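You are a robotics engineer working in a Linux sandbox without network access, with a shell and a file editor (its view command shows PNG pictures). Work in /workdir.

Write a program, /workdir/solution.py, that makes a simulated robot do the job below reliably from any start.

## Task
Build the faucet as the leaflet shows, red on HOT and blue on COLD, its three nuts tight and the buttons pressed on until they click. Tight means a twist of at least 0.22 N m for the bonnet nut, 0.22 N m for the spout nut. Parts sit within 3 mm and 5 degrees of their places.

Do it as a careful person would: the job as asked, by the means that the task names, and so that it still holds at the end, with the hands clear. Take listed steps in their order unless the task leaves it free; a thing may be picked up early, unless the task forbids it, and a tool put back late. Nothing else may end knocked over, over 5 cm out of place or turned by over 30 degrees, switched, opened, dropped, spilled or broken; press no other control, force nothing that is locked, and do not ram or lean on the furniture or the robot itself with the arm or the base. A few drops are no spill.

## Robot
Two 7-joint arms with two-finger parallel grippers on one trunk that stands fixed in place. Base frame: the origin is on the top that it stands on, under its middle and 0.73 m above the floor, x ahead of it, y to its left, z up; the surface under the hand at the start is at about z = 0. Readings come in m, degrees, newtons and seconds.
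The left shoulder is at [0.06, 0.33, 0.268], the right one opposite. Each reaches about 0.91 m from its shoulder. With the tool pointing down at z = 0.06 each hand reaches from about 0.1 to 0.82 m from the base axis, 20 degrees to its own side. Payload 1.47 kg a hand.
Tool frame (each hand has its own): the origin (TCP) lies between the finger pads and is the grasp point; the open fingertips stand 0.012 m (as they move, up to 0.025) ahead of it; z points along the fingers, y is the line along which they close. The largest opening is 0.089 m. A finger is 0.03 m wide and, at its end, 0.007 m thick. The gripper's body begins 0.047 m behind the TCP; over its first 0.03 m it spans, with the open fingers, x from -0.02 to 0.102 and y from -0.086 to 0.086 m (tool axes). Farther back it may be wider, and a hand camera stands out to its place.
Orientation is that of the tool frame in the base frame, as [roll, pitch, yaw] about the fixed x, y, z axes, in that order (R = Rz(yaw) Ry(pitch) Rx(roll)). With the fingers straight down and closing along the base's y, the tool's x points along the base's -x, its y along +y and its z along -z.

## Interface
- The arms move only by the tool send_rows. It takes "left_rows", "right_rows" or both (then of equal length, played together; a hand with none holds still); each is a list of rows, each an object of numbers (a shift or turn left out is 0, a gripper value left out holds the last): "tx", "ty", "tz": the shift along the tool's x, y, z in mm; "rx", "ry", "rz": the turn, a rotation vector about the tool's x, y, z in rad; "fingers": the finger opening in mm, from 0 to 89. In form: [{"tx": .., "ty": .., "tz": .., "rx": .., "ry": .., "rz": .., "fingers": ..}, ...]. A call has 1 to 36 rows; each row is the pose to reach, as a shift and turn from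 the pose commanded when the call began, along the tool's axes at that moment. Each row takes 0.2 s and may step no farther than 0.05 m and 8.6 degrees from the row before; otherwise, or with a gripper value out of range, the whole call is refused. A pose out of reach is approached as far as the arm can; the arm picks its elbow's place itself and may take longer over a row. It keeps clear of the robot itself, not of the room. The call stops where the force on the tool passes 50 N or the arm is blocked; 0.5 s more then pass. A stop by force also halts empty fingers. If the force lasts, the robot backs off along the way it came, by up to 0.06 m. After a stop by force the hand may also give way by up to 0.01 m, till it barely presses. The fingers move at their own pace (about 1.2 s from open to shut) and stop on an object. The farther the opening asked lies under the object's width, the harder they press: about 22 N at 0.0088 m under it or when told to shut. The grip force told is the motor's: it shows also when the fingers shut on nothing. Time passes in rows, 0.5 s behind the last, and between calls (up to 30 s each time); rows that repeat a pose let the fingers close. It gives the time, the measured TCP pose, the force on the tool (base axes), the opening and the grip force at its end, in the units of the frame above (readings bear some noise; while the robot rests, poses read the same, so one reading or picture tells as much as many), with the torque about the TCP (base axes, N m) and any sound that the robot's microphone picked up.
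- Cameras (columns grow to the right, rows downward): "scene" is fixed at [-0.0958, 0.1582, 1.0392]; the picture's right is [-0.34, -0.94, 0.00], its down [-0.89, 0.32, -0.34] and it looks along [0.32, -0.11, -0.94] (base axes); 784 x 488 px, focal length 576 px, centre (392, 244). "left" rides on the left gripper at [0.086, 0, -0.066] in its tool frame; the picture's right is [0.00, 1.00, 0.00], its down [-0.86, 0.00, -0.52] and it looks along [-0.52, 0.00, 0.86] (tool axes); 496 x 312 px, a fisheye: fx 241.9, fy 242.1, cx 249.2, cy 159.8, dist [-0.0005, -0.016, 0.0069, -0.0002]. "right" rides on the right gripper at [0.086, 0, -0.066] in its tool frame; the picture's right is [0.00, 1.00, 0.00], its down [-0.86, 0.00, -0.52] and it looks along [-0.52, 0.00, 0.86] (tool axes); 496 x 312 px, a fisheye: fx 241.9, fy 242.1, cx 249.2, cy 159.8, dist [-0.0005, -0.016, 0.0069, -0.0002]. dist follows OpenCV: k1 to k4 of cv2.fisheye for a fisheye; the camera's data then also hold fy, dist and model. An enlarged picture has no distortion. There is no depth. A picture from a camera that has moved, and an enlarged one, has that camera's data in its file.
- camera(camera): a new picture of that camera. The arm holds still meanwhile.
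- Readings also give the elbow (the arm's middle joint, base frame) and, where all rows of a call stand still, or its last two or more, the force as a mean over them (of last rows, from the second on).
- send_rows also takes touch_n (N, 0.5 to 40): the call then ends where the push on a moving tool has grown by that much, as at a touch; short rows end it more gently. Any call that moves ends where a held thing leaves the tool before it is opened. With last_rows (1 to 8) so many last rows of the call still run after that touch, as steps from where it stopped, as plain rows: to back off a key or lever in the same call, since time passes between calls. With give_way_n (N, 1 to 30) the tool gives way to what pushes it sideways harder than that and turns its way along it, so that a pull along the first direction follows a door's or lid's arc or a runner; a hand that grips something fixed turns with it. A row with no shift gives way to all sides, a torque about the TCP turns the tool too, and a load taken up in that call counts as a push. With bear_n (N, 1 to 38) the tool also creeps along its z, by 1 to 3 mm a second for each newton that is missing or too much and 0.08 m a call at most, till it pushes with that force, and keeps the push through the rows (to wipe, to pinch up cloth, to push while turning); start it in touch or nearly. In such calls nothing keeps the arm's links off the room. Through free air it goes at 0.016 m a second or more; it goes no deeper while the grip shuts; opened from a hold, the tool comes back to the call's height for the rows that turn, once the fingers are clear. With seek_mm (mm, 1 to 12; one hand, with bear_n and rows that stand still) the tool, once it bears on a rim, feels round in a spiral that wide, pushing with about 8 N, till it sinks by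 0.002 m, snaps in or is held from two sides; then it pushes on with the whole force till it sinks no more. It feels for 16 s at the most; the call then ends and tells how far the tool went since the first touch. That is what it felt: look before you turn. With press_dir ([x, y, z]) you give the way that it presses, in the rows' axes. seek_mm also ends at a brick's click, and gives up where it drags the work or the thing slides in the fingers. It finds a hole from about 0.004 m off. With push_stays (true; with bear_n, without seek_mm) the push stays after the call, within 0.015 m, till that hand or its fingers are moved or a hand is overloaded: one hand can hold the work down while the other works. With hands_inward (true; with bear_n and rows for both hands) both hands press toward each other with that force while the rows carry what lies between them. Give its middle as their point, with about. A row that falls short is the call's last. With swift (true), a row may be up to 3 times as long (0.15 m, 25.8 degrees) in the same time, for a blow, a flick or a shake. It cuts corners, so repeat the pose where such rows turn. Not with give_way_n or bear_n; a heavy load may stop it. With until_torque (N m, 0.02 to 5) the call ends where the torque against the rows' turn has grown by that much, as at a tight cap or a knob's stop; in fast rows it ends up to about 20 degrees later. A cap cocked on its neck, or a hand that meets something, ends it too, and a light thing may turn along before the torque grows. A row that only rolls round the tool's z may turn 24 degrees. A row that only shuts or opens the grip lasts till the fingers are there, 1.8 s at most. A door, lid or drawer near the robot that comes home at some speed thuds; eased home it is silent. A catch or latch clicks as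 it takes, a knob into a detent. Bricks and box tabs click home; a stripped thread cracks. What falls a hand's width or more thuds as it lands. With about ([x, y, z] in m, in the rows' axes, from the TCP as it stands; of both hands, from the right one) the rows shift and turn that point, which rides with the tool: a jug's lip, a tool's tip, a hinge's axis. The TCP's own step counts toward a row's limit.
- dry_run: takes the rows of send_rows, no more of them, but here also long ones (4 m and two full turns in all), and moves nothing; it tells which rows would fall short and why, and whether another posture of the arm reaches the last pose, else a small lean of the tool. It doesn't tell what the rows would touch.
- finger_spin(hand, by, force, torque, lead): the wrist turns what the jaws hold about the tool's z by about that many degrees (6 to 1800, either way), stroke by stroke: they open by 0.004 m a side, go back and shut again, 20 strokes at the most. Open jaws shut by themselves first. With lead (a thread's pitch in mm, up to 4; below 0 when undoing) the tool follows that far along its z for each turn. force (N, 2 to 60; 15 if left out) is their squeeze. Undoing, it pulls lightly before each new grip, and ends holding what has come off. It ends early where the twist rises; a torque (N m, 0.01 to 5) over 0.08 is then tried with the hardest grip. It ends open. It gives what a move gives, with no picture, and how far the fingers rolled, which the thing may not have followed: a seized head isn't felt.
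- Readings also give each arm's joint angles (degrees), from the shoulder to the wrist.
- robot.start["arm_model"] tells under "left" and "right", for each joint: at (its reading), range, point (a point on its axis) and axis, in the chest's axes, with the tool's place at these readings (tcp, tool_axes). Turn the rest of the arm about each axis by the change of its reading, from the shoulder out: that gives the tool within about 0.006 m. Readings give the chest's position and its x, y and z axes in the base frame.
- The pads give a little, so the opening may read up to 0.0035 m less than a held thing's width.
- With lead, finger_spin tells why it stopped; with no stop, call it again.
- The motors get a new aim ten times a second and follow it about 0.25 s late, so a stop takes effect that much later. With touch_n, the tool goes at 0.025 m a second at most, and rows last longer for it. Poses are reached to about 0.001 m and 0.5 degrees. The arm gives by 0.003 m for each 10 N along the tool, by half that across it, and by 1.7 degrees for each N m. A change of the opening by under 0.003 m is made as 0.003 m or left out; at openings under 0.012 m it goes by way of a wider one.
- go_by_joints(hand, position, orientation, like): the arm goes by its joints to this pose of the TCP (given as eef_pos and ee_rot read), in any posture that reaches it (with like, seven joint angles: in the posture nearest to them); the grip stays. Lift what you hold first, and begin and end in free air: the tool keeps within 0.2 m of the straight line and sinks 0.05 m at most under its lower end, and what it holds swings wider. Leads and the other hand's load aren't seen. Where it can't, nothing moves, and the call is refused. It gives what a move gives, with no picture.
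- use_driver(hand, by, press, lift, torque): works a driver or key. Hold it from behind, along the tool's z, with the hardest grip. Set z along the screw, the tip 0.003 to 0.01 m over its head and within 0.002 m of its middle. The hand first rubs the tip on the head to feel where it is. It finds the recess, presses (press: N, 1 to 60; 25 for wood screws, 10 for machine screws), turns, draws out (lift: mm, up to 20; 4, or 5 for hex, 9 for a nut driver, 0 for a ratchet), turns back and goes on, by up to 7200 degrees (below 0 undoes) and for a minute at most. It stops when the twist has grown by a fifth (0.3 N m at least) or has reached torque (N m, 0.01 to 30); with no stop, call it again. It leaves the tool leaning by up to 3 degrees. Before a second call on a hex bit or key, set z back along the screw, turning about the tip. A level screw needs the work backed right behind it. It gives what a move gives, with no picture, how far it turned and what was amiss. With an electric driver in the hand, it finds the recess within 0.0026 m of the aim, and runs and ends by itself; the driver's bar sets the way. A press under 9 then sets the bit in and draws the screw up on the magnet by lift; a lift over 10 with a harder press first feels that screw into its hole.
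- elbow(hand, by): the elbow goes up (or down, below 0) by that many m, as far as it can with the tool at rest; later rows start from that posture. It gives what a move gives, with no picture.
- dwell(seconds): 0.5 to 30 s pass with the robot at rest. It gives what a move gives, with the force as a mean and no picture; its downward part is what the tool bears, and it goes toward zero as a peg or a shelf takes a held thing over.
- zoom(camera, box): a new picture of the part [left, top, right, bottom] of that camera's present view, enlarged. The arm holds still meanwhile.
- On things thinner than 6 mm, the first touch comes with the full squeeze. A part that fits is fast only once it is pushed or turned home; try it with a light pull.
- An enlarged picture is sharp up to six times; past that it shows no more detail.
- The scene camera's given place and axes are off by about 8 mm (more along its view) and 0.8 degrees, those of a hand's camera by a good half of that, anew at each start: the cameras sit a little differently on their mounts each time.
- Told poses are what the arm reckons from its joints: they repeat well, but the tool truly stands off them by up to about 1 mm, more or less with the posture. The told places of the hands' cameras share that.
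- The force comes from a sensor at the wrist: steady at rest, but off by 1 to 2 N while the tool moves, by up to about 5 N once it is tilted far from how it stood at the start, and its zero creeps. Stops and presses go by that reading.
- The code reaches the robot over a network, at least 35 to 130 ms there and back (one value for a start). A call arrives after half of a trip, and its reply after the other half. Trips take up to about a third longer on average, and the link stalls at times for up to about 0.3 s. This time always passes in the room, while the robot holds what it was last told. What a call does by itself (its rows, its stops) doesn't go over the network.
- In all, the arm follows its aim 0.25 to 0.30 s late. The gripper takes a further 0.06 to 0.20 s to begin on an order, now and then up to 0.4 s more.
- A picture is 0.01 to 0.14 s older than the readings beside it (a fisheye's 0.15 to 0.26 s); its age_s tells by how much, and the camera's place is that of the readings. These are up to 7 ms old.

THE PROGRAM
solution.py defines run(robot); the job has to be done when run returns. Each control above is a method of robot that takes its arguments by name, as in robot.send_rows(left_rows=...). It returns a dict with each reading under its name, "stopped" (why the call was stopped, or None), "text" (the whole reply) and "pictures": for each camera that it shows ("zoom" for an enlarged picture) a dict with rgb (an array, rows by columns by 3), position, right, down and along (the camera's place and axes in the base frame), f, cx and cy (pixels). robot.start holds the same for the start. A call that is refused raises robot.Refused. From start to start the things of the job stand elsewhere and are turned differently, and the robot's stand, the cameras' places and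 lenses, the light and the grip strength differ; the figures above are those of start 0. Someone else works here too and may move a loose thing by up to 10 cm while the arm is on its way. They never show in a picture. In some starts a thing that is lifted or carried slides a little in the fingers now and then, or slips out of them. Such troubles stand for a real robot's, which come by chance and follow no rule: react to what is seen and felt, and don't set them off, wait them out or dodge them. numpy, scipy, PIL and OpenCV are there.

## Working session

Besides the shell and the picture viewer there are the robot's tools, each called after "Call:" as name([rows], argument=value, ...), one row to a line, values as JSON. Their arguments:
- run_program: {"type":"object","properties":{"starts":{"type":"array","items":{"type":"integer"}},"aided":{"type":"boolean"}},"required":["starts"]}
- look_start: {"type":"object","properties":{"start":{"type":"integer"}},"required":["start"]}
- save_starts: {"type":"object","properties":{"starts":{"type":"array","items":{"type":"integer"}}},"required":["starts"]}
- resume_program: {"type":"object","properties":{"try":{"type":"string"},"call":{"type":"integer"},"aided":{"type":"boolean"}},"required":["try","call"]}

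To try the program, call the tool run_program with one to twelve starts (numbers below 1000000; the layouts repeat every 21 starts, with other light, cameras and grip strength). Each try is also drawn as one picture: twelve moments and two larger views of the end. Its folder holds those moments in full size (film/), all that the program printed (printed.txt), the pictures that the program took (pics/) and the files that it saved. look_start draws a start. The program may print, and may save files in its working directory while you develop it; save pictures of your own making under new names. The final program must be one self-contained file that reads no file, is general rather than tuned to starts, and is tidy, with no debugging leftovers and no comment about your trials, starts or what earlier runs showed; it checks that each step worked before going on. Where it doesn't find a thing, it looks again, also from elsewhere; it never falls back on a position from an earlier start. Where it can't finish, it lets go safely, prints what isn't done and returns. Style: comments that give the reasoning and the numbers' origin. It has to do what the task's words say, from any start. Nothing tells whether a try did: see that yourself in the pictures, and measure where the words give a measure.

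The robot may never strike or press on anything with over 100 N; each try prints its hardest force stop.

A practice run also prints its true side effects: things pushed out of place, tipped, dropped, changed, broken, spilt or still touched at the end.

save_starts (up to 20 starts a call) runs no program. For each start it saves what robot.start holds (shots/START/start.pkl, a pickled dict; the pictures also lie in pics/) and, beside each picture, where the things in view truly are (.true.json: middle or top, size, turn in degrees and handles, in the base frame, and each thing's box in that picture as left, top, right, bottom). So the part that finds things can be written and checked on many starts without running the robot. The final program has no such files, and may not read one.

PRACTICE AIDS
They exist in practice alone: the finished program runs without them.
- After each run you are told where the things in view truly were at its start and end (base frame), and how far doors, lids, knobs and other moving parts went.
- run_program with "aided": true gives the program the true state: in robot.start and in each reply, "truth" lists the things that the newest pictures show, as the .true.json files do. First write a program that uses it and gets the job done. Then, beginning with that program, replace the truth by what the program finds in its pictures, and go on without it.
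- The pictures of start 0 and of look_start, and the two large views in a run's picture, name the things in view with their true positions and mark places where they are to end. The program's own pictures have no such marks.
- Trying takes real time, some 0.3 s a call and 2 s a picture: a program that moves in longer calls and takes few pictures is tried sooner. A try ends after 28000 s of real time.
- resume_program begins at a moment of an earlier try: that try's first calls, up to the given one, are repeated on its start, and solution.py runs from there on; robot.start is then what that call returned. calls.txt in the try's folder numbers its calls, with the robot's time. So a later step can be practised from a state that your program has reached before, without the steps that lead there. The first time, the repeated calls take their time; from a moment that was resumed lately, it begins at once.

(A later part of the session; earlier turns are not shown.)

```bash
cd /workdir && cat src/35_holds.py src/40_arm.py
```

```text
# ---------------------------------------------------------------- ways to hold a part

MOST_LEAN = 41  # of a hand on the table or at a post, before its knuckles come down on what lies there


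class Hold(namedtuple("Hold", "part foot frame width end spare")):
    """A part's pose in tool axes, the end that the jaws cover (None if the hold only serves to move
    the part), and how far the fingers could draw back and still hold it."""

    @classmethod
    def at(cls, part, axes, point, pad, width, end, spare):
        """From the tool's axes and a point, both in the part's own axes, and that point's place on
        the pads: (aside, back from the tips)."""
        return cls(part, [pad[0], 0, fingertip(width) - pad[1]] - point @ axes, axes.T, width, end, spare)

    @property
    def pitch(self):
        """The angle between the fingers and the part's axis, at the end that they cover."""
        return angle_between(self.frame[:, 2], UP if self.end == FOOT else -UP)

    @property
    def ready(self):
        """Whether the hand can fit the part as it holds it."""
        return self.end == TOP and self.pitch < MOST_LEAN

    def tool(self, foot, frame):
        """The tool's pose with the part in that pose."""
        axes = frame @ self.frame.T
        return Pose.of(foot - axes @ self.foot, axes)

    def hull(self):
        return self.foot + self.part.hull @ self.frame.T

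    def approach(self, pose):
        """Back from the tool's pose on the part, until the tips are 8 mm short of it."""
        points = self.hull()
        return pose.back(fingertip(self.width) + 8 - points[abs(points[:, 0]) < 30, 2].min())


def grip_angles(part):
    """Bearings of the camera's side around the part's axis at which the jaws find it square."""
    return {"plate": (0, 180), "handle": range(0, 360, 45)}.get(part.kind_name, range(0, 360, 15))


def end_hold(part, end, angle, pitch, cover=None):
    """A hold on one end: along the axis at pitch 0, and from the side at 90. The camera then is at
    that end too, out of the other hand's way."""
    kind, sideways = part.kind, abs(pitch) > MOST_LEAN
    width = 56 if part.kind_name == "handle" and angle % 90 == 0 else kind.widths[end]  # on two knobs, not four
    cover = cover or (kind.share if sideways or end == FOOT else part.height - kind.tips)
    if sideways:  # the fingers' edge crosses the axis, and their tips go 10 mm past it
        cover -= 15 * abs(np.cos(np.radians(pitch)))
        pad, spare = (-15, 10), 7.5 if cover > 3.5 else -1
    else:  # a leaning hand takes the part near the low corner of its pads, which reaches deepest
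        cover -= 5 * abs(np.sin(np.radians(pitch)))
        pad, spare = (np.clip(-pitch / 2, -8, 8), 0), cover - 3.5
    axes = (DOWNWARD if end == FOOT else LEVEL) @ Pose(None, angle, pitch).axes
    return Hold.at(part, axes, (cover if end == FOOT else part.height - cover) * UP, pad, width, end, spare)


def tube_hold(part, distance, roll, pitch):
    """The spout swivels in the pads unless they are on its tube within 21 mm of its balance point,
    91 mm from the hub. For fitting, the hand comes from above with its camera over the hub."""
    along = unit(np.array([1.0, 0.0, SPOUT_RISE]))
    axes = turn(np.radians(roll) * along) @ Pose(None, 0, pitch + 24).axes if roll else Pose(None, 180, pitch).axes
    point = np.array([distance, 0, SPOUT_ROOT + SPOUT_RISE * distance])
    return Hold.at(part, axes, point, (0, 12), 18, FOOT if roll else TOP, 8)


def table_holds(part):
    """The holds that a hand from above may get on a part as it lies."""
    leans, down = range(-40, 41, 8), -UP @ part.frame
    if part.kind_name == "spout":  # from the side, the hand leaves room for the other one
        holds = [tube_hold(part, 109 if roll else CAMERA_PLACE[0], roll, lean)
                 for roll in (0, -105, -90, 90, 105) for lean in leans]
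    else:
        holds = []
        for end, angle in product((TOP, FOOT), grip_angles(part)):
            x, y, z = end_hold(part, end, angle, 0).frame @ down
            plumb = np.degrees(np.arctan2(x, z)) * (z < 0.99)  # the pitch at which the hand is most upright
            holds += [end_hold(part, end, angle, plumb + lean) for lean in leans if -MOST_LEAN < plumb + lean < 100]
    return [hold for hold in holds
            if abs(hold.frame[1] @ down) < 0.45 and angle_between(hold.frame[2], down) < MOST_LEAN]


def makeshift_holds(part):
    """Holds that just get a part out of a tight spot, with the pads' very corner if need be: across
    it, or end to end if it lies. Each is given by the jaws' bearing, a point and the width there."""
    if part.kind_name in ("plate", "spout"):
        return []
    level, top = at_height(part.axis, 0), (part.height - 3) * UP
    widest = part.kind.widths[FOOT]
    if flat(level) < 0.2:
        end = TOP if part.axis[2] > 0 else FOOT
        grips = [(part.yaw + angle, 3 * UP if end == FOOT else top, end_hold(part, end, angle, 0).width)
                 for angle in grip_angles(part)]
    else:
        grips = [(bearing(level) + side, z * UP, width) for side in (90, -90)
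                 for z, width in ((5, widest), (min(part.height / 2, 17), widest), (top[2] - 2, part.kind.widths[TOP]))]
        if flat(level) > 0.97:
            grips += [(bearing(level) + side, part.centre, part.height) for side in (0, 180)]
    holds = []
    for (jaws, point, width), lean in product(grips, range(-64, 65, 16)):
        axes = part.frame.T @ Pose(None, jaws + 90, lean).axes
        holds += [Hold.at(part, axes, point, (aside, 10), width, None, 7.5) for aside in (-11, 11) if aside * lean <= 0]
    return holds


def next_holds(hold):
    """The holds with which the other hand can take a part over: on its free end, and with the jaws
    crossed, so that each pair squares what the other cannot."""
    part = hold.part
    if part.kind_name == "spout":
        return [tube_hold(part, 72, 0, lean) for lean in (-16, -24)]
    jaws = bearing(hold.frame[1] * [1, 1 if hold.end == FOOT else -1, 1])
    angles = grip_angles(part) if part.kind_name == "plate" else (round(jaws), round(jaws) + 180)
    return [end_hold(part, TOP if hold.end == FOOT else FOOT, angle, 0) for angle in angles]


# ---------------------------------------------------------------- one arm

# The trunk between the arms: a foot with a bracket at 120 mm, and a mast that leans back from it.
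TRUNK = [prism((0, 0), 60, 50), prism((0, 0), 130, 8, 0, 110, 50), prism((-10, 0), 900, 28)]
SHOULDERS = {"left": np.array([60.0, 330.0, 268.0]), "right": np.array([60.0, -330.0, 268.0])}
# Each arm stands on a flange and a column that is as thick as the narrow side of its shoulder.
COLUMNS = TRUNK + [prism(shoulder, top, radius) for shoulder in SHOULDERS.values()
                   for top, radius in ((12, 64), (900, 54))]


class Arm:
    def __init__(self, robot, name):
        self.robot, self.name = robot, name
        self.side = 1 if name == "left" else -1
        self.shoulder = SHOULDERS[name]
        self.other_shoulder = self.shoulder * [1, -1, 1]
        lens = robot.start["pictures"][name]
        self.lens = lens["f"], np.array([lens["cx"], lens["cy"]]), np.array(lens["rgb"].shape[1::-1])
        self.mount, self.gains = np.zeros(6), np.ones(3)
        self.bias = np.zeros(3)
        self.posts = {}  # the tops of the posts as this arm reckons them, by their side of the stand
        self.hold = None
        self.parked = False
        self.elbow_aside = 0.0  # where it stayed when it was last raised
        self.heard = ""
        self.read(robot.start)
        self.aim = self.tcp, self.axes
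        self.pose = Pose.of(self.tcp, self.axes)

    def read(self, reply):
        self.reply = reply
        self.heard += reply["text"].partition("heard:")[2].partition("\n")[0]
        self.tcp = 1000 * np.array(reply[self.name + "_eef_pos"]) + self.bias
        self.axes = Rotation.from_euler("xyz", reply[self.name + "_ee_rot"], degrees=True).as_matrix()
        self.gap = 1000 * reply[self.name + "_finger_gap"]
        self.force = np.array(reply[self.name + "_contact_force"])
        self.joints = np.array(reply[self.name + "_joint angles"])

    def wrist_turn(self, pose):
        """About the last joint's angle: zero with the camera facing away from the shoulder."""
        return wrap(pose.yaw - bearing(pose.tcp - 247 * pose.axes[:, 2] - self.shoulder))

    def strain(self, pose):
        """Below zero where the arm is at ease in the pose, and above zero out of its reach.

        From the arm's model: the wrist joint lies 247 mm behind the TCP and 76 mm aside. The upper
        arm is 298 mm long and the forearm 351, and the elbow folds them to between 170 and 648."""
        axes = pose.axes
        flange = pose.tcp - 247 * axes[:, 2] - self.shoulder
        out = heading(bearing(flange))
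        wrist = flange - 76 * unit(out - axes[:, 2] * (out @ axes[:, 2]))
        span = np.linalg.norm(wrist)
        # The forearm comes down on the wrist, so a hand that tilts across it needs more of the last joint.
        slope = np.arcsin(wrist[2] / span) - np.arccos(min((span ** 2 + 351 ** 2 - 298 ** 2) / (702 * span), 1)) - 0.22
        upright = self.wrist_turn(pose)
        tilted = upright + wrap(bearing((np.cos(slope) * out + np.sin(slope) * UP) @ axes) - upright, 180)
        return max(172 - span, span - 635, 190 - flat(flange), max(abs(upright), abs(tilted)) - 162,
                   245 - flat(flange + self.shoulder - self.other_shoulder))

    # ---- moves

    def rows(self, poses):
        tcp, axes = self.aim
        rows = []
        for pose in poses:
            step = np.r_[(pose.tcp - tcp) @ axes, Rotation.from_matrix(axes.T @ pose.axes).as_rotvec()]
            rows.append(dict(zip(("tx", "ty", "tz", "rx", "ry", "rz"), map(float, step))))
        return rows

    def call(self, control, **arguments):
        try:
            self.read(getattr(self.robot, control)(**arguments))
        except self.robot.Refused as refusal:
            raise Trouble(str(refusal)) from refusal
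        self.parked = False

    def send(self, poses, fingers=None, **options):
        """Plays poses as rows; gives the reason if the robot stopped short."""
        for first in range(0, len(poses), 36):
            chunk = poses[first:first + 36]
            rows = self.rows(chunk)
            if fingers is not None:
                rows = [dict(row, fingers=float(np.clip(fingers, 0, 89))) for row in rows]
            self.call("send_rows", **{self.name + "_rows": rows}, **options)
            goal, stopped = chunk[-1], self.reply["stopped"]
            if stopped or options.keys() - {"touch_n"} or np.linalg.norm(goal.tcp - self.tcp) > 4:
                self.resume()
            else:
                # Rows count from the commanded pose, which the readings scatter around by 0.3 mm; a
                # quarter of each difference keeps the record of it from drifting.
                error = Rotation.from_matrix(goal.axes.T @ self.axes).as_rotvec()
                self.aim, self.pose = (goal.tcp + (self.tcp - goal.tcp) / 4, goal.axes @ turn(error / 4)), goal
            log_reply(self)
            if self.hold and (self.gap < self.hold.width / 3 or "left the tool" in (stopped or "")):
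                self.hold.part.lose(self.held_pose()[0])
                log("DROPPED", self.hold.part.name, self.hold.part.last_place, self.pose)
                self.hold = None
                self.robot.dwell(seconds=2)  # for it to come to rest
                raise Trouble("it slipped out of the fingers")
            if stopped:
                return stopped
        return None

    def move(self, poses, **options):
        """As send, for moves that nothing should stop."""
        stopped = self.send(poses, **options)
        if not stopped and 4 < np.linalg.norm(poses[-1].tcp - self.tcp) < 40:  # the elbow may still be on its way
            log("short", poses[-1].tcp - self.tcp, self.joints)
            stopped = self.send(self.between(self.pose, poses[-1]) + poses[-1:], **options)
        if stopped or np.linalg.norm(poses[-1].tcp - self.tcp) > 4:
            log("short", poses[-1].tcp - self.tcp, self.joints)
            raise Trouble(stopped or "the arm fell short of its goal")

    def resume(self):
        """After a move whose end the robot chose, goes on from where the tool is."""
        self.aim = self.tcp, self.axes
        self.pose = Pose.of(self.tcp, self.axes)

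    def command(self, control, **arguments):
        """One of the robot's own manoeuvres."""
        self.call(control, hand=self.name, **arguments)
        self.resume()
        log_reply(self)
        return self.reply["stopped"]

    def raise_elbow(self):
        """The arm turns the tool with all its joints. So its elbow strays sideways from move to move,
        and in the end meets the other arm or drives a joint to its stop."""
        out = heading(bearing(self.tcp - 247 * self.axes[:, 2] - self.shoulder))
        aside = np.cross(out, 1000 * np.array(self.reply[self.name + "_elbow"]) - self.shoulder)[2]
        if abs(aside) > 40 and abs(aside - self.elbow_aside) > 15:
            self.command("elbow", by=0.3)
            log("elbow", self.name, aside, self.joints)
            self.elbow_aside = np.cross(out, 1000 * np.array(self.reply[self.name + "_elbow"]) - self.shoulder)[2]

    def between(self, start, end, step=40.0, around=False):
        """Poses from start to end; around swings about the shoulder instead of going straight."""
        a, b = start.tcp - self.shoulder, end.tcp - self.shoulder
        swing = wrap(bearing(b) - bearing(a))
        spin = wrap(end.yaw - start.yaw)
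        if around:  # turn the way that keeps the last joint inside its range
            spin += 360 * round((swing + self.wrist_turn(end) - self.wrist_turn(start) - spin) / 360)
        length = np.linalg.norm(b - a)
        if around:
            length = np.hypot(length, np.radians(swing) * max(flat(a), flat(b)) / 2)
        angles = np.array([spin, end.lean - start.lean, end.roll - start.roll])
        count = int(np.ceil(max(length / step, (abs(spin) + np.hypot(*angles[1:])) / 8 - 0.01, 1)))
        poses = []
        for t in np.arange(1, count + 1) / count:
            tcp = a + t * (b - a)
            if around:
                radius = flat(a) + t * (flat(b) - flat(a))
                tcp = radius * heading(bearing(a) + t * swing) + tcp[2] * UP
            poses.append(Pose(self.shoulder + tcp, *(start[1:] + t * angles)))
        return poses

    def line(self, end, step=25.0, **options):
        """Goes straight to a pose, and comes to rest there."""
        self.move(self.between(self.pose, end, step) + [end], **options)

    def feel(self, end, force, step=4.0, **options):
        """Goes straight towards a pose; tells whether something pushed back with that force first."""
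        return bool(self.send(self.between(self.pose, end, step), touch_n=force, **options))

    def fingers(self, opening):
        self.send([self.pose] * 2, fingers=opening)

    def held_pose(self):
        return self.tcp + self.axes @ self.hold.foot, self.axes @ self.hold.frame

    def body(self, pose):
        """Points of the hand, and of what it holds."""
        points = pose.hand(self.gap)
        return np.vstack([points, pose.tcp + self.hold.hull() @ pose.axes.T]) if self.hold else points

    def hides(self, points, eye):
        """Which points the hand covers from an eye; its pads give by 3 mm."""
        sight = sight_lines(points, eye, np.arange(2, 50, 2.5))
        return (hand_distances((sight - self.tcp) @ self.axes, self.gap + 3) < 0).any(1)

    def gate(self, pose):
        """The nearest pose from which the hand may turn freely, with a clear way to it. A hand that
        is nearly level rights itself on the spot: turning it while it travels may flip the wrist."""
        if np.hypot(pose.lean, pose.roll) > 45:
            pose = Pose(pose.tcp, pose.yaw)
        for distance in range(0, 241, 30):
            options = []
            for angle in range(-120, 121, 20):
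                gate = pose.moved(distance * heading(angle))
                room = plan_distances(gate.tcp, COLUMNS).min()
                if room > 135 and self.strain(Pose(gate.tcp, bearing(gate.tcp - self.shoulder), 0)) < 0:
                    leg = self.between(pose, gate, 20)
                    if max(map(self.strain, leg)) <= max(self.strain(pose), 0):
                        options.append((min(clearance(self.body(p), COLUMNS) for p in leg), angle))
            if options and max(options)[0] >= min(clearance(self.body(pose), COLUMNS), 12) - 1:
                return pose.moved(distance * heading(max(options)[1])) if distance else pose
        return pose

    def route(self, goal, obstacles, margin=20.0, floor=0.0):
        """Across to the goal over everything by the margin, and never under the floor. The way
        rises late and sinks early, so that a part that slips has but a short way to fall."""
        start = self.pose
        low = max(min(start.tcp[2], goal.tcp[2]), floor)
        first, last = start.at_height(max(low, start.tcp[2])), goal.at_height(max(low, goal.tcp[2]))
        step = 30 if self.hold else 40
        if flat(last.tcp - first.tcp) < 30 and abs(wrap(last.yaw - first.yaw)) < 10:
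            plan = [first] + self.between(first, last, step)
        else:
            gates = [self.gate(first), self.gate(last)]
            # A tilted hand that turns far may line up with the forearm, which flips the wrist.
            ends = [Pose(*gate[:2]) for gate in gates] if abs(wrap(last.yaw - first.yaw)) > 45 else gates
            stops = [first, gates[0], *ends, gates[1], last]
            plan = [first] + [p for k, (a, b) in enumerate(zip(stops, stops[1:])) if a is not b
                              for p in self.between(a.at_height(0), b.at_height(0), step, around=k == 2)]
        needed = [max(rise_needed(self.body(p.at_height(0)), obstacles, margin), low) for p in plan]
        needed = ndimage.maximum_filter1d(needed, 3, mode="nearest")  # so that the steps between are clear too
        needed[0], needed[-1] = max(needed[0], start.tcp[2]), max(needed[-1], goal.tcp[2])
        heights = np.minimum(np.maximum.accumulate(needed), np.maximum.accumulate(needed[::-1])[::-1])
        if not self.hold:
            heights = np.maximum(heights, np.linspace(heights[0], heights[-1], len(plan)))
        stops = [start] + [p.at_height(z) for p, z in zip(plan, heights)] + [goal]
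        return [p for a, b in zip(stops, stops[1:]) if a[1:] != b[1:] or np.linalg.norm(a.tcp - b.tcp) > 0.5
                for p in self.between(a, b, step + 8)] + [goal]

    def can_follow(self, poses):
        keep = np.unique(np.linspace(0, len(poses) - 1, min(len(poses), 36)).round().astype(int))
        reply = self.robot.dry_run(**{self.name + "_rows": self.rows([poses[k] for k in keep])})
        log(*(["dry ok"] if "every row is in reach" in reply["text"] else ["dry", reply["text"][:400], self.joints, [poses[k] for k in keep[::4]], poses[-1]]))
        return "every row is in reach" in reply["text"]

    # ---- pictures

    def camera(self):
        return mounted((CAMERA_AXES @ self.axes.T, self.tcp + self.axes @ CAMERA_PLACE), self.mount)

    def zoom(self, point, radius):
        """An enlarged picture of the ball of that radius around a point."""
        focal, centre, size = self.lens
        axes, eye = self.camera()
        q = axes @ (point - eye)
        # The fisheye is equidistant to within a pixel or two.
        middle = centre + focal * np.arctan2(flat(q), q[2]) * q[:2] / max(flat(q), 1e-6)
        half = max(focal * np.arctan(radius / np.linalg.norm(q)), 36)  # smaller boxes gain nothing
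        middle = np.clip(middle, 20, size - 20)
        return self.picture(np.r_[np.maximum(middle - half, 0), np.minimum(middle + half, size)])

    def picture(self, box):
        reply = self.robot.zoom(camera=self.name, box=[int(v) for v in box])
        view = View(reply["pictures"]["zoom"], self.mount, self.gains)
        # The told TCP and the told camera differ by a millimetre or so that changes with the
        # posture. The jaws keep their place in the picture, so the camera is the reference.
        change = view.told[1] - self.axes @ CAMERA_PLACE - self.tcp
        self.bias, self.tcp = self.bias + change, self.tcp + change
        self.aim, self.pose = (self.aim[0] + change, self.aim[1]), self.pose.moved(change)
        return view
```

```bash
cd /workdir && cat src/45_bench.py src/50_move.py
```

```text
# ---------------------------------------------------------------- what stands where

TABLE = prism((0, 0), 0, 2000)
KIT_AREA = (30, 650), (-560, 560)  # where the kit may be laid out, in x and y
WORK_AREA = (-150, 650), (-590, 590)  # the table within reach
DECK_TOP, DECK_BOTTOM = 63.0, 45.0


def first_floor(kind_name):
    """The height of a part's foot as the kit is laid out: three in a holder, the spout on a rest."""
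    return {"cartridge": 5.0, "diverter": 5.0, "spout": 14.5}.get(kind_name, 0.0)


class Bench:
    """The stand, the leaflet and the parts, as last seen."""

    def __init__(self):
        self.parts = parts_in_order()
        self.middle = None  # under the centre post
        self.frame = LEVEL  # of the stand: x to its back, y to its left
        self.hot_side = 1
        self.leaflet, self.holders = [], []
        self.strays = []  # places where something lies that is not known yet

    def named(self, kind_name):
        return [part for part in self.parts if part.kind_name == kind_name]

    def on_stand(self, x, y, z=0.0):
        return self.middle + self.frame @ [x, y, z]

    def side(self, post):
        """1 for the left post, 0 for the centre one and -1 for the right one."""
        return {"hot": self.hot_side, "centre": 0, "cold": -self.hot_side}[post]

    def post(self, side):
        return self.on_stand(0, side * POST_SPACING, POST_TOP[side])

    def stand(self):
        """Its deck, the body's bar and posts, its legs and the brackets that screw them down."""
        yaw = bearing(self.frame[:, 0])
        return [prism(self.middle, DECK_TOP, 0, yaw, 88, 288, DECK_BOTTOM), prism(self.middle, 69, 0, yaw, 30, 236, DECK_TOP),
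                *[prism(self.post(side), top, 15) for side, top in POST_TOP.items()],
                *[prism(self.on_stand(0, y), top, 0, yaw, length, 18) for y in (-135, 135)
                  for top, length in ((DECK_TOP, 88), (22, 126))]]

    def things(self, without=None):
        """Everything on the table."""
        if self.middle is None:  # not seen yet: nothing in the work area is taller than the built faucet
            return [prism((0, 0), 170, 2000), prism((760, 0), LEAFLET_TOP, 0, 0, 400, 2000)]
        prisms = self.stand() + self.leaflet + self.holders
        for part in self.parts:
            if part.foot is not None and part is not without:
                prisms += part.prisms()
        return prisms

    def obstacles(self):
        """What a way across the table passes over; a stray may be as large as a shroud."""
        return [TABLE] + self.things() + [prism(place, place[2] + 50, 30) for place in self.strays]

    def around(self, part):
        """What a loose part rests on, and everything else."""
        things = self.things(without=part)
        under = (plan_distances(part.middle, things) < 0) & (tops(things) < part.top)
        return [TABLE] + list(compress(things, under)), list(compress(things, ~under))

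    def screen(self, part, spot):
        """A test for the points of a part near that spot that the stand or a holder hides from an eye."""
        things = nearby(spot, self.stand() + self.holders, 2 * part.extent + 70)
        return lambda points, eye: (distances(sight_lines(points, eye, np.arange(0, 80, 12)), things) < -2).any(1)

    def find_body(self, views):
        """Each post that seems to show suggests a place for all three; the views then vote."""
        spots, guesses = grid((180, 500), (-320, 320), 36), []
        for side, offsets in ((0, [0]), (1, [-POST_SPACING, POST_SPACING])):
            for fit, _ in distinct(scan(views, POST[side], [(LEVEL, POST_TOP[side] * UP)], spots, 19), 8, 6):
                guesses += [Fit(0, at_height(fit.foot + offset * frame[:, 1], POST_TOP[0]), frame)
                            for offset in offsets for frame in map(yawed, range(-18, 19, 6))]
        # The cameras are not calibrated yet and disagree by up to 12 mm.
        best = max(guesses, key=lambda fit: support(views, BODY, fit, 12), default=None)
        if best is None or support(views, BODY, best, 12) < 0.5:
            return False
        self.middle, self.frame = at_height(best.foot, 0), best.frame
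        self.place_leaflet(self.on_stand(100, 0), self.frame)  # until it is seen, it may stand that close
        return True

    def place_leaflet(self, foot, frame):
        """As a flight of steps, finest where the fingers get near."""
        heights = np.r_[0, 5, 10, 16, 24, 34, 46, np.arange(60, LEAFLET_TOP + 1, 30)]
        self.leaflet = [prism(foot + frame @ (low * LEAFLET_RISE + [110, 0, 0]), high, 1, bearing(frame[:, 0]), 220, LEAFLET_WIDTH)
                        for low, high in zip(heights, heights[1:])]

    def find_leaflet(self, views):
        half, guesses = LEAFLET_WIDTH / 2, []
        stances = [(yawed(yaw), 0 * UP) for yaw in range(-14, 15, 2)]
        for y in (-half, half):
            spots = grid((self.middle[0] + 90, 660), (y - 200, y + 200), 80)
            corner = leaflet_model((0, -0.6 * y), [0], 70)
            for rough, view in distinct(scan(views, corner, stances, spots, 42, 1.5), 10, 5):
                guesses += [fit._replace(foot=fit.foot - y * fit.frame[:, 1])
                            for fit, _ in scan([view], corner, stances, np.array([rough.foot]), 25, 1.5)]
        whole = leaflet_model((-half, half), (-half, half), 170)
        best = max(guesses, key=lambda fit: support(views, whole, fit, 5), default=None)
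        log("found", "leaflet", best.foot, bearing(best.frame[:, 0]), [support(views, whole, best, 5)])
        if best and support(views, whole, best, 5) > 0.55:
            showing = [view for view in views if view.inside(view.project(whole.outline(*best[1:], view.eye)[0])).mean() > 0.2]
            best = fit_outline(showing, whole, best.foot, best.frame, 1, turns=[UP]) if showing else best
            log("refit", best.score, best.foot, bearing(best.frame[:, 0]), len(showing))
            self.place_leaflet(at_height(best.foot, 0), best.frame)

    def read_labels(self, views):
        """The stand's front carries a coloured square 11 mm wide before each of its two words."""
        def share(colour, y):
            patch = self.on_stand(-35.5, y, DECK_TOP) + grid((-4, 4), (-4, 4), 2)
            return max(view.share(colour, patch) for view in views)

        self.hot_side = 1 if share("red", 120.5) + share("blue", -82) >= share("blue", 120.5) + share("red", -82) else -1

    def sightings(self, part, views, spots, stances):
        """Where the views may show the part, the likeliest place first."""
        model, period = part.kind.model, part.kind.period
        if period:  # look for its round middle first, and only there for its turn
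            matches = []
            for frame, offset in stances:
                turned = [(yawed(yaw) @ frame, offset) for yaw in np.arange(0, period, 3 if period > 90 else 6)]
                for fit, view in distinct(scan(views, model.hub(), [(frame, offset)], spots, 19), 8, 16):
                    matches += scan([view], model, turned, np.array([fit.foot - offset]), 3)
        else:
            matches = scan(views, model, stances, spots, 19)
        others = self.leaflet + COLUMNS + [p for other in self.parts if other is not part and other.foot is not None
                                           for p in other.prisms() if not other.done]
        found = []
        for fit, view in matches:
            # A match on, in or behind a known thing is a trick of that thing's edges.
            middle = fit.foot + part.height / 2 * fit.frame[:, 2]
            sight = middle + np.linspace(0.02, 0.5, 40)[:, None] * (view.eye - middle)
            if (fit.score > 0.35 and plan_distances(middle, others).min() > 0
                    and clearance(sight, others + self.stand()) > -2):
                found.append((self.rate(part, [view], fit), view))
        sightings = []
        for fit, view in distinct(found, max(14, 1.6 * part.radius), 6):
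            exact = fit_outline([view], model, fit.foot, fit.frame, 1.5, turns=[UP] * bool(period))
            # What matches in one view only is mostly something else, at another height.
            agreed = self.rate(part, [view], exact._replace(score=support(views, model, exact, 12))).score
            sightings.append(Fit((fit.score + agreed) / 2, at_height(exact.foot, fit.foot[2]), exact.frame))
        return sorted(sightings, key=lambda fit: -fit.score)

    def likely_spots(self, kind_name):
        """The diverter is too plain to be told from glints at a distance, but it stands midway
        between the cartridges in their holder."""
        hot, cold = (part.foot for part in self.named("cartridge"))
        if kind_name == "diverter" and hot is not None and cold is not None and abs(flat(hot - cold) - 100) < 12:
            self.holders = [prism((hot + cold) / 2, 22, 0, bearing(hot - cold), 152, 52)]
            return np.array([at_height((hot + cold) / 2, 0)])
        return grid(*KIT_AREA, 36)

    def find_parts(self, views):
        """The most distinctive parts come first, so that the plain ones are not mistaken for them."""
        for kind_name in ("ring", "bonnet nut", "button", "seal", "cartridge", "diverter", "spout", "plate",
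                          "shroud", "handle", "spout nut"):
            parts, floor = self.named(kind_name), first_floor(kind_name)
            for colour in {part.colour for part in parts}:
                alike = [part for part in parts if part.colour == colour]
                found = self.sightings(alike[0], views, self.likely_spots(kind_name), [(LEVEL, floor * UP)])
                log("found", kind_name, colour, [round(fit.score, 2) for fit in found])
                for part, fit in zip(alike, found):
                    if fit.score > 0.4:
                        part.foot, part.frame = fit.foot, fit.frame
        (spout,) = self.named("spout")
        if spout.foot is not None:  # its rest: a board, a peg in the hub and a block under the nozzle
            self.holders += [prism(spout.foot + spout.frame @ [x, 0, 0], top, 0, spout.yaw, length, width)
                             for x, top, length, width in ((85, 15, 226, 56), (0, 30, 28, 28), (175, 60, 30, 30))]

    # ---- parts that have fallen or been moved

    def leads(self, part, view, before):
        """Spots on the table or the deck where a view shows something new that no known part
        accounts for, each with a score for how much that looks like the part."""
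        news = view.news(before)
        for other in self.parts:
            if other.foot is not None:
                outline = cv2.convexHull(np.int32(view.project(other.outline())))
                cv2.drawContours(news, [outline], 0, 0, cv2.FILLED)
                cv2.drawContours(news, [outline], 0, 0, 9)
        table = grid(*WORK_AREA, 6)
        spots = np.vstack([table[plan_distances(table, self.leaflet + COLUMNS).min(1) > -5],
                           self.on_stand(0, 0, DECK_TOP + 7) + grid((-42, 42), (-144, 144), 6) @ self.frame.T])
        pixels = view.project(spots + 10 * UP)  # a part's middle is about that far over what it lies on
        window = int(2 * min(part.extent, 30) * view.f / view.eye[2])
        cover = sample(cv2.blur(np.float32(news), (window, window)), pixels) * view.inside(pixels)
        leads = []
        while cover.max() > 0.1:
            spot = spots[cover.argmax()]
            if cover.max() > 0.25:
                self.strays.append(spot)
            for fit in self.matches(part, [view], [spot], max(15, 0.8 * part.extent))[:1]:
                share = sample(news, view.project(part.kind.model.surface(fit.foot, fit.frame, view.eye))).mean()
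                leads.append((fit.score * min(1.0, share / 0.4), at_height(fit.foot + fit.frame @ part.centre, spot[2])))
            cover[np.linalg.norm(spots - spot, axis=1) < max(30, part.extent)] = 0
        return leads

    def rival(self, part, fit):
        """The known part of the same colour that stands where this one seems to, if any."""
        middle = fit.foot + part.height / 2 * fit.frame[:, 2]
        return next((other for other in self.parts if other is not part and other.foot is not None
                     and other.colour == part.colour and clearance(middle[None], other.prisms()) < -2), None)

    def rate(self, part, views, fit, reach=2.0):
        """Discounts a fit that lacks the part's colour (chrome mostly mirrors what is around it), and
        one that matches only with its hub, as on any ring."""
        model = part.kind.model
        paint = np.mean([view.share(part.colour, model.surface(fit.foot, fit.frame, view.eye)) for view in views])
        score = min(fit.score, support(views, model.limbs(), fit, reach) + 0.1) if part.kind.period else fit.score
        return fit._replace(score=score * min(1.0, paint / (0.12 if part.colour == "chrome" else 0.3)))

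    def levels(self, part, spot):
        """The spot at all heights at which a part may rest there: on the table, or caught on something."""
        things = [thing for thing in self.things(without=part) if thing not in self.leaflet]
        highest = tops(nearby(spot, things, min(part.extent, 30))).max(initial=0)
        return [at_height(spot, z) for z in np.linspace(0, highest, int(np.ceil(highest / 15)) + 1)]

    def possible(self, part, fit, slack):
        """Whether the part would be borne in that pose, and not be in a known part's place."""
        outline = fit.foot + part.hull @ fit.frame.T
        bearers = self.things(without=part) + COLUMNS + [TABLE] * part.rests(fit.frame)
        return (clearance(outline, [TABLE] + self.stand()[:1]) > -slack and clearance(outline, bearers) < slack
                and not self.rival(part, fit))

    def matches(self, part, views, spots, reach):
        """The part's best matches around some spots, whichever way it lies; the best first."""
        model, hidden = part.kind.model, self.screen(part, spots[0])
        stances = part.stances(propped=bool(nearby(spots[0], self.things(without=part) + COLUMNS, part.extent + reach)))
        fits = [fit for spot in spots for fit in try_stances(views[0], model, stances, spot, reach, part.cell)]
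        fits = islice((fit for fit in sorted(fits, key=by_score)[::-1] if self.possible(part, fit, 7)), 40 * len(views))
        play = 4 + part.extent / 40  # between the views, as the spots' heights are up to 8 mm off
        fits = [fit._replace(score=support(views, model, fit, play, part.cell, hidden)) for fit in fits]
        return sorted((self.rate(part, views, fit, play) for fit in fits), key=by_score)[::-1]

    def identify(self, part, views, spot):
        """The part's pose from two close views. Some parts look nearly the same upside down, so
        both ways up are fitted; the usual one wins a tie."""
        model, hidden = part.kind.model, self.screen(part, spot)

        def refine(fit, reach, free=True):
            turns = LEVEL if part.kind.period else frame_around(fit.frame[:, 2]).T[:2]
            freedom = (ANYWHERE, turns) if free else (ON_ITS_PLANE, [UP])
            fit = self.rate(part, views, fit_outline(views, model, fit.foot, fit.frame, reach, *freedom, hidden))
            return fit._replace(score=(fit.score + 0.01 * fit.frame[2, 2]) * self.possible(part, fit, 6))

        def flipped(fit):
            return Fit(0, fit.foot + part.height * fit.frame[:, 2], fit.frame @ DOWNWARD)

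        def unlike(fits, count):
            kept, axes = [], [0, 2] if part.kind_name == "spout" else [2]
            for fit in fits:
                if all(abs(fit.foot[2] - other.foot[2]) > 20
                       or any(angle_between(fit.frame[:, k], other.frame[:, k]) > 30 for k in axes) for other in kept):
                    kept.append(fit)
            return kept[:count]

        spots = [level for level in self.levels(part, spot) if abs(level[2] - spot[2]) < 25] or [spot]
        matches = self.matches(part, views, spots, 12 + part.extent / 5)
        # Mostly it lies as one of its resting stances has it; if it leans on something, it has to be turned to fit.
        resting = unlike([fit for fit in matches if part.rests(fit.frame)], 3)
        axes = frame_around(unit(np.array([1.0, 0.0, SPOUT_RISE]))).T if part.kind.period else LEVEL[:2]
        turned = [climb(lambda fit: support(views, model, fit, 14, part.cell, hidden), fit, part.centre, axes, 16)
                  for fit in unlike(matches, 5)]
        best = max([refine(fit, 6, free=False) for fit in resting] + [refine(fit, 14) for fit in turned + resting],
                   key=by_score, default=Fit(0.0, spot, LEVEL))
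        best = max(best, refine(best, 1), refine(flipped(best), 1), key=by_score)
        return flipped(best)._replace(score=best.score) if part.reversible and best.frame[2, 2] < 0 else best

    def record(self, part, fit):
        """Takes a fit for the part's pose. Near flat on the table, it lies quite flat."""
        part.foot, part.frame = fit.foot, fit.frame
        if flat(part.axis) < 0.1 and part.outline()[:, 2].min() < 3:
            middle, upright = part.middle, part.axis[2] > 0
            part.frame, offset = part.stance(yawed(part.yaw) @ (LEVEL if upright else DOWNWARD))
            part.foot = at_height(middle, 0) + offset
        self.strays = [place for place in self.strays if plan_distances(place, part.prisms()).min() > 25]
        for other in self.parts:
            if other is not part and other.foot is not None and not other.done \
                    and clearance(other.middle[None], part.prisms()) < -6 and other.foot[2] >= part.foot[2] - 20:
                other.lose(other.middle)  # two things cannot stand in one place


# ---------------------------------------------------------------- getting about

class Mover:
    """Moves one arm at a time over the bench, with the other one out of its way."""

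    def __init__(self, robot):
        self.robot = robot
        self.arms = Arm(robot, "left"), Arm(robot, "right")
        self.bench = Bench()

    def travel(self, arm, goal, margin=20.0, floor=0.0, **options):
        arm.raise_elbow()
        for attempt in range(3):
            if attempt == 2:
                self.unwind(arm, goal)
            route = arm.route(goal, self.bench.obstacles(), margin, max(floor, 180 * (attempt == 1)))
            if arm.can_follow(route):
                return arm.move(route, **options)
        raise Trouble("the arm finds no way there")

    def unwind(self, arm, goal):
        """The elbow's place depends on the way the arm came, and may drive a joint to its end. High
        over everything, this gives the arm its plainest posture for the goal."""
        def perch(pose):
            out = pose.tcp - arm.shoulder
            reach = np.clip(flat(out), 280, 450) * heading(bearing(out))
            return Pose(at_height(arm.shoulder + reach, 380), pose.yaw)

        log("unwind", arm.name, arm.joints)
        arm.send(arm.route(perch(arm.pose), self.bench.obstacles()))
        if arm.tcp[2] < 250:  # the tool may sink by 50 mm on the way
            raise Trouble("the arm cannot rise")
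        pose = perch(goal)
        like = np.array([bearing(pose.tcp - arm.shoulder), 0, 0, 0, 0, 0, -arm.wrist_turn(pose)]) * -arm.side
        arm.command("go_by_joints", position=(pose.tcp / 1000).tolist(), like=(like + [0, -25, 0, 100, 0, 95, 0]).tolist(),
                    orientation=Rotation.from_matrix(pose.axes).as_euler("xyz", degrees=True).tolist())
        log("unwound", arm.joints)

    def park(self, arm):
        """Swings an arm outward, which turns the narrow side of its shoulder to the work."""
        if not arm.parked:
            out = 60.0 * arm.side
            self.travel(arm, Pose(at_height(arm.shoulder + 410 * heading(out), 380), out - 90 * arm.side), 40, 380)
            arm.raise_elbow()
            arm.parked = True

    def make_room(self, arm):
        for other in self.arms:
            if other is not arm:
                self.park(other)

    def go(self, arm, goal, **options):
        self.make_room(arm)
        self.travel(arm, goal, **options)

    def reachable(self, ways):
        """The first of several ways, each (arm, poses, anything), that its arm can follow."""
        for attempt in range(2):
            for arm, poses, way in ways[:10]:
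                self.make_room(arm)
                arm.raise_elbow()
                if arm.can_follow(arm.route(poses[0], self.bench.obstacles()) + poses[1:]):
                    return arm, poses, way
            if ways and not attempt:
                self.make_room(ways[0][0])
                self.unwind(ways[0][0], ways[0][1][0])
        raise Trouble("no hand can get there")
```

```bash
cd /workdir && cat src/55_look.py
```

```text
# ---------------------------------------------------------------- looking

# Where a hand's camera takes overviews from (y on its own side), 390 mm up: each covers about
# 330 x 660 mm of the table, in two enlarged halves.
STATIONS = [(40, 130), (200, 105), (335, 230), (470, 330), (470, 110)]
HALVES = [(75, 0, 265, 190), (233, 0, 423, 190)]


class Lookout(Mover):
    """Finds things with the hands' cameras."""

    def __init__(self, robot):
        super().__init__(robot)
        self.first_views = {}  # by arm and station

    def overview(self, arm, station):
        pose = Pose(np.zeros(3), 0, 17)  # the lean brings the camera's view down past the fingers
        self.go(arm, pose.moved([station[0], station[1] * arm.side, 390] - pose.axes @ CAMERA_PLACE), fingers=89)
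        views = [arm.picture(box) for box in HALVES]
        keep_all("survey", arm.name, views)
        return views

    def survey(self):
        self.first_views = {(arm, station): self.overview(arm, station) for arm in self.arms for station in STATIONS}
        sights = [(arm, view) for (arm, _), views in self.first_views.items() for view in views]
        if not self.bench.find_body([view for _, view in sights]):
            sights += [(arm, view) for arm in self.arms[::-1] for x in (270, 400) for view in self.overview(arm, (x, 30))]
        views = [view for _, view in sights]
        if self.bench.middle is None and not self.bench.find_body(views):
            raise Trouble("the faucet's body is not to be seen")
        for arm in self.arms[::-1]:
            self.calibrate(arm)
            table = grid((120, 450), (-430, 430), 12)
            arm.gains = WOOD / np.median(np.vstack([view.colours(table) for owner, view in sights if owner is arm]), 0)
        for arm, view in sights:
            view.correct(arm.mount, arm.gains)
        self.bench.find_leaflet(views)
        self.bench.read_labels(views)
        self.bench.find_parts(views)

    def working_yaw(self, arm):
        """At the stand the camera faces along it, away from the arm: clear of spout and leaflet."""
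        return bearing(self.bench.frame[:, 0]) - 90 * arm.side

    def calibrate(self, arm):
        """Finds the camera's mounting error and the posts, from views of the posts all round."""
        sides, sights = list(POST_TOP), []
        arm.posts = {side: self.bench.post(side) for side in sides}
        first = np.concatenate([arm.mount] + [arm.posts[side][:2] for side in sides])

        def errors(x):
            # Each in units of a sight's error, 0.2 mm: the mount is told to 5 mm and 0.008 rad.
            out = [x[:3] / 25, x[3:6] / 0.04, (x[6:] - first[6:]) / 200]
            for side, told, seen in sights:
                axes, eye = mounted(told, x[:6])
                miss = axes @ (at_height(x[6 + 2 * sides.index(side):], POST_TOP[side]) - eye) - seen
                out.append(miss - 0.6 * unit(seen) * (miss @ unit(seen)))  # depth is the weaker measure
            return np.concatenate(out)

        for over, swing, z, targets in ((0, 80, 275, sides), (0, 0, 225, [0]), (0, -70, 175, [0]), (0, 80, 175, [0]),
                                        (0, 0, 175, [0]), (arm.side, 0, 175, [arm.side]), (-arm.side, 0, 175, [-arm.side])):
            self.go(arm, Pose(at_height(arm.posts[over], z), self.working_yaw(arm) + swing * arm.side))
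            doubt = 22 if len(sights) < 5 else 12
            for side in targets:
                view = arm.zoom(arm.posts[side], 15 + doubt)
                # The post's size in the picture is open too, so the fit starts at several distances.
                fit = max((fit_outline([view], POST[side], arm.posts[side] + far * unit(arm.posts[side] - view.eye),
                                       reach=doubt, slack=ANYWHERE) for far in (0, -8, 8)), key=by_score)
                keep("post", side, view, arm.posts[side])
                log("post", side, fit.score, fit.foot - arm.posts[side])
                if fit.score > 0.55:
                    sights.append((side, view.told, view.axes @ (fit.foot - view.eye)))
            result = least_squares(errors, first, x_scale=[1, 1, 1, 0.005, 0.005, 0.005] + [1] * 6, loss="soft_l1", f_scale=0.4)
            arm.mount = result.x[:6]
            arm.posts = {side: at_height(result.x[6 + 2 * k:], POST_TOP[side]) for k, side in enumerate(sides)}
        across = arm.posts[1] - arm.posts[-1]
        log("mount", arm.name, arm.mount * [1, 1, 1, 1000, 1000, 1000], arm.posts, len(sights), np.std(result.fun[12:]))
        if len(sights) < 6 or abs(flat(across) - 2 * POST_SPACING) > 3:
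            raise Trouble("the pictures of the posts do not agree")
        self.bench.middle, self.bench.frame = at_height(arm.posts[0], 0), yawed(bearing(across) - 90)

    def viewpoints(self, target, distance):
        """An arm, and two poses side by side from which it sees the target: from above if it can."""
        things, options = self.bench.things() + COLUMNS, []
        for yaw, slant, far in product(range(0, 360, 30), (0, 25, 45, 58), (distance, distance + 70)):
            pose = Pose(target, yaw, 20 - slant)
            toward = turn(np.radians(slant) * heading(yaw + 90)) @ UP
            eyes = [target + far * unit(toward + side * heading(yaw + 90)) for side in (-0.25, 0.25)]  # 28 degrees apart
            poses = [pose._replace(tcp=eye - pose.axes @ CAMERA_PLACE) for eye in eyes]
            way = np.linspace(poses[0].hand(89), poses[1].hand(89), 6)
            if clearance(way, nearby(way.mean((0, 1)), things, 300) + [TABLE]) > 12:
                lines = np.vstack([np.linspace(target, eye, 30)[2:] for eye in eyes])
                hidden = sum(clearance(point[None], things) < 6 for point in lines[::2])
                options += [(0.3 * slant + 0.1 * far + 10 * hidden + 0.2 * max(0, strain + 40) + 5 * arm.parked
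                             + 0.03 * abs(arm.wrist_turn(poses[0])), arm, poses)
                            for arm in self.arms for strain in [max(map(arm.strain, poses))] if strain < -10]
        return [(arm, poses, None) for _, arm, poses in sorted(options, key=lambda option: option[0])]

    def inspect(self, part, spot):
        """The part's best fit near a spot, whichever way up, from close views."""
        def both_views(point, radius):
            poses.sort(key=lambda pose: np.linalg.norm(pose.tcp - arm.tcp))
            first = arm.zoom(point, radius)
            arm.line(poses[1], 40)
            return [first, arm.zoom(point, radius)]

        best, reach = Fit(0.0, spot, LEVEL), max(35, part.extent)
        ways = self.viewpoints(spot + 10 * UP, 150 + 1.3 * part.extent)
        if not ways:
            return best
        arm, poses, _ = self.reachable(ways)
        self.go(arm, poses[0], fingers=89)
        levels = self.bench.levels(part, spot)
        wide = both_views(spot + 10 * UP, 0.6 * part.extent + reach + 3 * len(levels))
        keep_all("wide", part.name, wide, spot, truth_of(part))
        matches = [(fit, None) for fit in self.bench.matches(part, wide, levels, reach) if fit.score > 0.25]
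        for rough, _ in distinct(matches, part.extent, 2):
            views = both_views(rough.foot + rough.frame @ part.centre, part.extent + 16)
            fit = self.bench.identify(part, views, rough.foot - part.stance(rough.frame)[1])
            keep_all("pair", part.name, views, rough.foot - part.stance(rough.frame)[1], truth_of(part))
            log("inspect", part.name, spot, rough.score, "->", fit.score, fit.foot + fit.frame @ part.centre, "tilt", angle_between(fit.frame[:, 2], UP), truth_of(part))
            # Where it was found before and could not be had, it may have been something else.
            doubt = 0.8 ** sum(np.linalg.norm(fit.foot - foot) < 6 for foot in part.found_at)
            best = max(best, fit._replace(score=fit.score * doubt), key=by_score)
            if best.score > part.sure:
                break
        log(*(["not at", spot] if not matches else ["dry ok"]))
        return best

    def spots_to_inspect(self, part):
        """Where a missing part may be, the likeliest first; takes overviews as it goes."""
        near = self.bench.middle if part.last_place is None else part.last_place
        if plan_distances(near, self.bench.stand()).min() < 0 and near[2] > 50:
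            yield at_height(near, DECK_TOP + 14)
        elif near[2] < 70:
            yield at_height(near, 0)
        doubtful, views = [], []
        for arm, station in sorted(self.first_views, key=lambda s: flat(near - [s[1][0], s[1][1] * s[0].side, 0])):
            views += self.overview(arm, station)
            leads = [lead for view, before in zip(views[-2:], self.first_views[arm, station])
                     for lead in self.bench.leads(part, view, before)]
            log("leads", part.name, arm.name, station, leads)
            doubtful += leads
            yield from (spot for score, spot in sorted(leads, key=lambda lead: -lead[0]) if score > 0.3)
        # It may have stood there all along, lie on the fitted parts, which the leads leave out, or under the deck.
        floor = first_floor(part.kind_name)
        doubtful += [(fit.score - 0.2, at_height(fit.foot + fit.frame @ part.centre, floor))
                     for fit in self.bench.sightings(part, views, grid(*KIT_AREA, 36), [(LEVEL, floor * UP)])]
        places = [self.bench.on_stand(0, y, DECK_TOP + 14) for y in (-116, -58, 0, 58, 116)] \
            + [self.bench.on_stand(-25, y) for y in (-90, -30, 30, 90)]
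        doubtful += [(0.4 - flat(place - near) / 1500 - 0.1 * (place[2] == 0), place) for place in places]
        yield from (spot for _, spot in sorted(doubtful, key=lambda lead: -lead[0])[:24])

    def find(self, part):
        self.bench.strays, tried, best = [], [], Fit(0.0, None, None)
        for spot in self.spots_to_inspect(part):
            if all(np.linalg.norm(spot - other) > 15 for other in tried):
                tried.append(spot)
                best = max(best, self.inspect(part, spot), key=by_score)
                if best.score > part.sure:
                    break
        if best.score < 0.33:
            raise Trouble("it is nowhere to be seen")
        part.found_at.append(best.foot)
        self.bench.record(part, best)

    def look_closely(self, arm, part):
        """Measures a loose part afresh; tells how far it stands from where it was thought to."""
        model, turns = part.kind.model, [UP] * bool(part.kind.period or flat(part.axis) > 0.1)
        view = arm.zoom(part.middle, part.extent + 14)
        angles = np.linspace(-12, 12, 2 * int(part.extent / 10) + 3) if turns else [0]
        stances = [(yawed(angle) @ part.frame, 0 * UP) for angle in angles]
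        hidden = self.bench.screen(part, part.foot)
        rough = max(try_stances(view, model, stances, part.foot, 12, 0.5), key=by_score)
        fit = self.bench.rate(part, [view], fit_outline([view], model, rough.foot, rough.frame, 2, turns=turns, hidden=hidden))
        keep("look", part.kind_name, view, part.foot, part.frame)
        log("look", part.name, fit.score, fit.foot, "off", fit.foot - part.foot, "yaw", bearing(fit.frame[:, 0]), part.yaw)
        if fit.score < 0.36:
            part.lose(part.middle)
            raise Trouble("it is not where it was seen")
        shift, part.foot, part.frame = flat(fit.foot - part.foot), at_height(fit.foot, part.foot[2]), fit.frame
        return shift

    def look_in_hand(self, arm):
        """Measures whether the held part has slid down in the fingers. The camera looks straight
        down the spout's hub, which hangs far out: there it measures where that is sideways."""
        hold, (foot, frame) = arm.hold, arm.held_pose()
        part, spout = hold.part, hold.part.kind_name == "spout"
        view = arm.zoom(foot + (part.height / 2 - 4) * frame[:, 2], max(part.radius, part.height / 2) + 14)
        fit = fit_outline([view], part.kind.model.hub() if spout else part.kind.model, foot, frame, 4 if spout else 9,
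                          np.diag([2, 2, 1] if spout else [0.4, 0.4, 6]), hidden=arm.hides)
        shift = (fit.foot - foot) * ([1, 1, 0] if spout else UP)
        keep("hand", part.kind_name, view, arm.tcp, arm.axes, arm.gap, arm.hold[1:], truth_of(part))
        log("in hand", part.name, fit.score, "shift", (fit.foot - foot) @ arm.axes, "gap", arm.gap, true_hold(arm))
        if fit.score > 0.45 and (spout or shift[2] < -2):
            arm.hold = hold._replace(foot=hold.foot + shift @ arm.axes)
```

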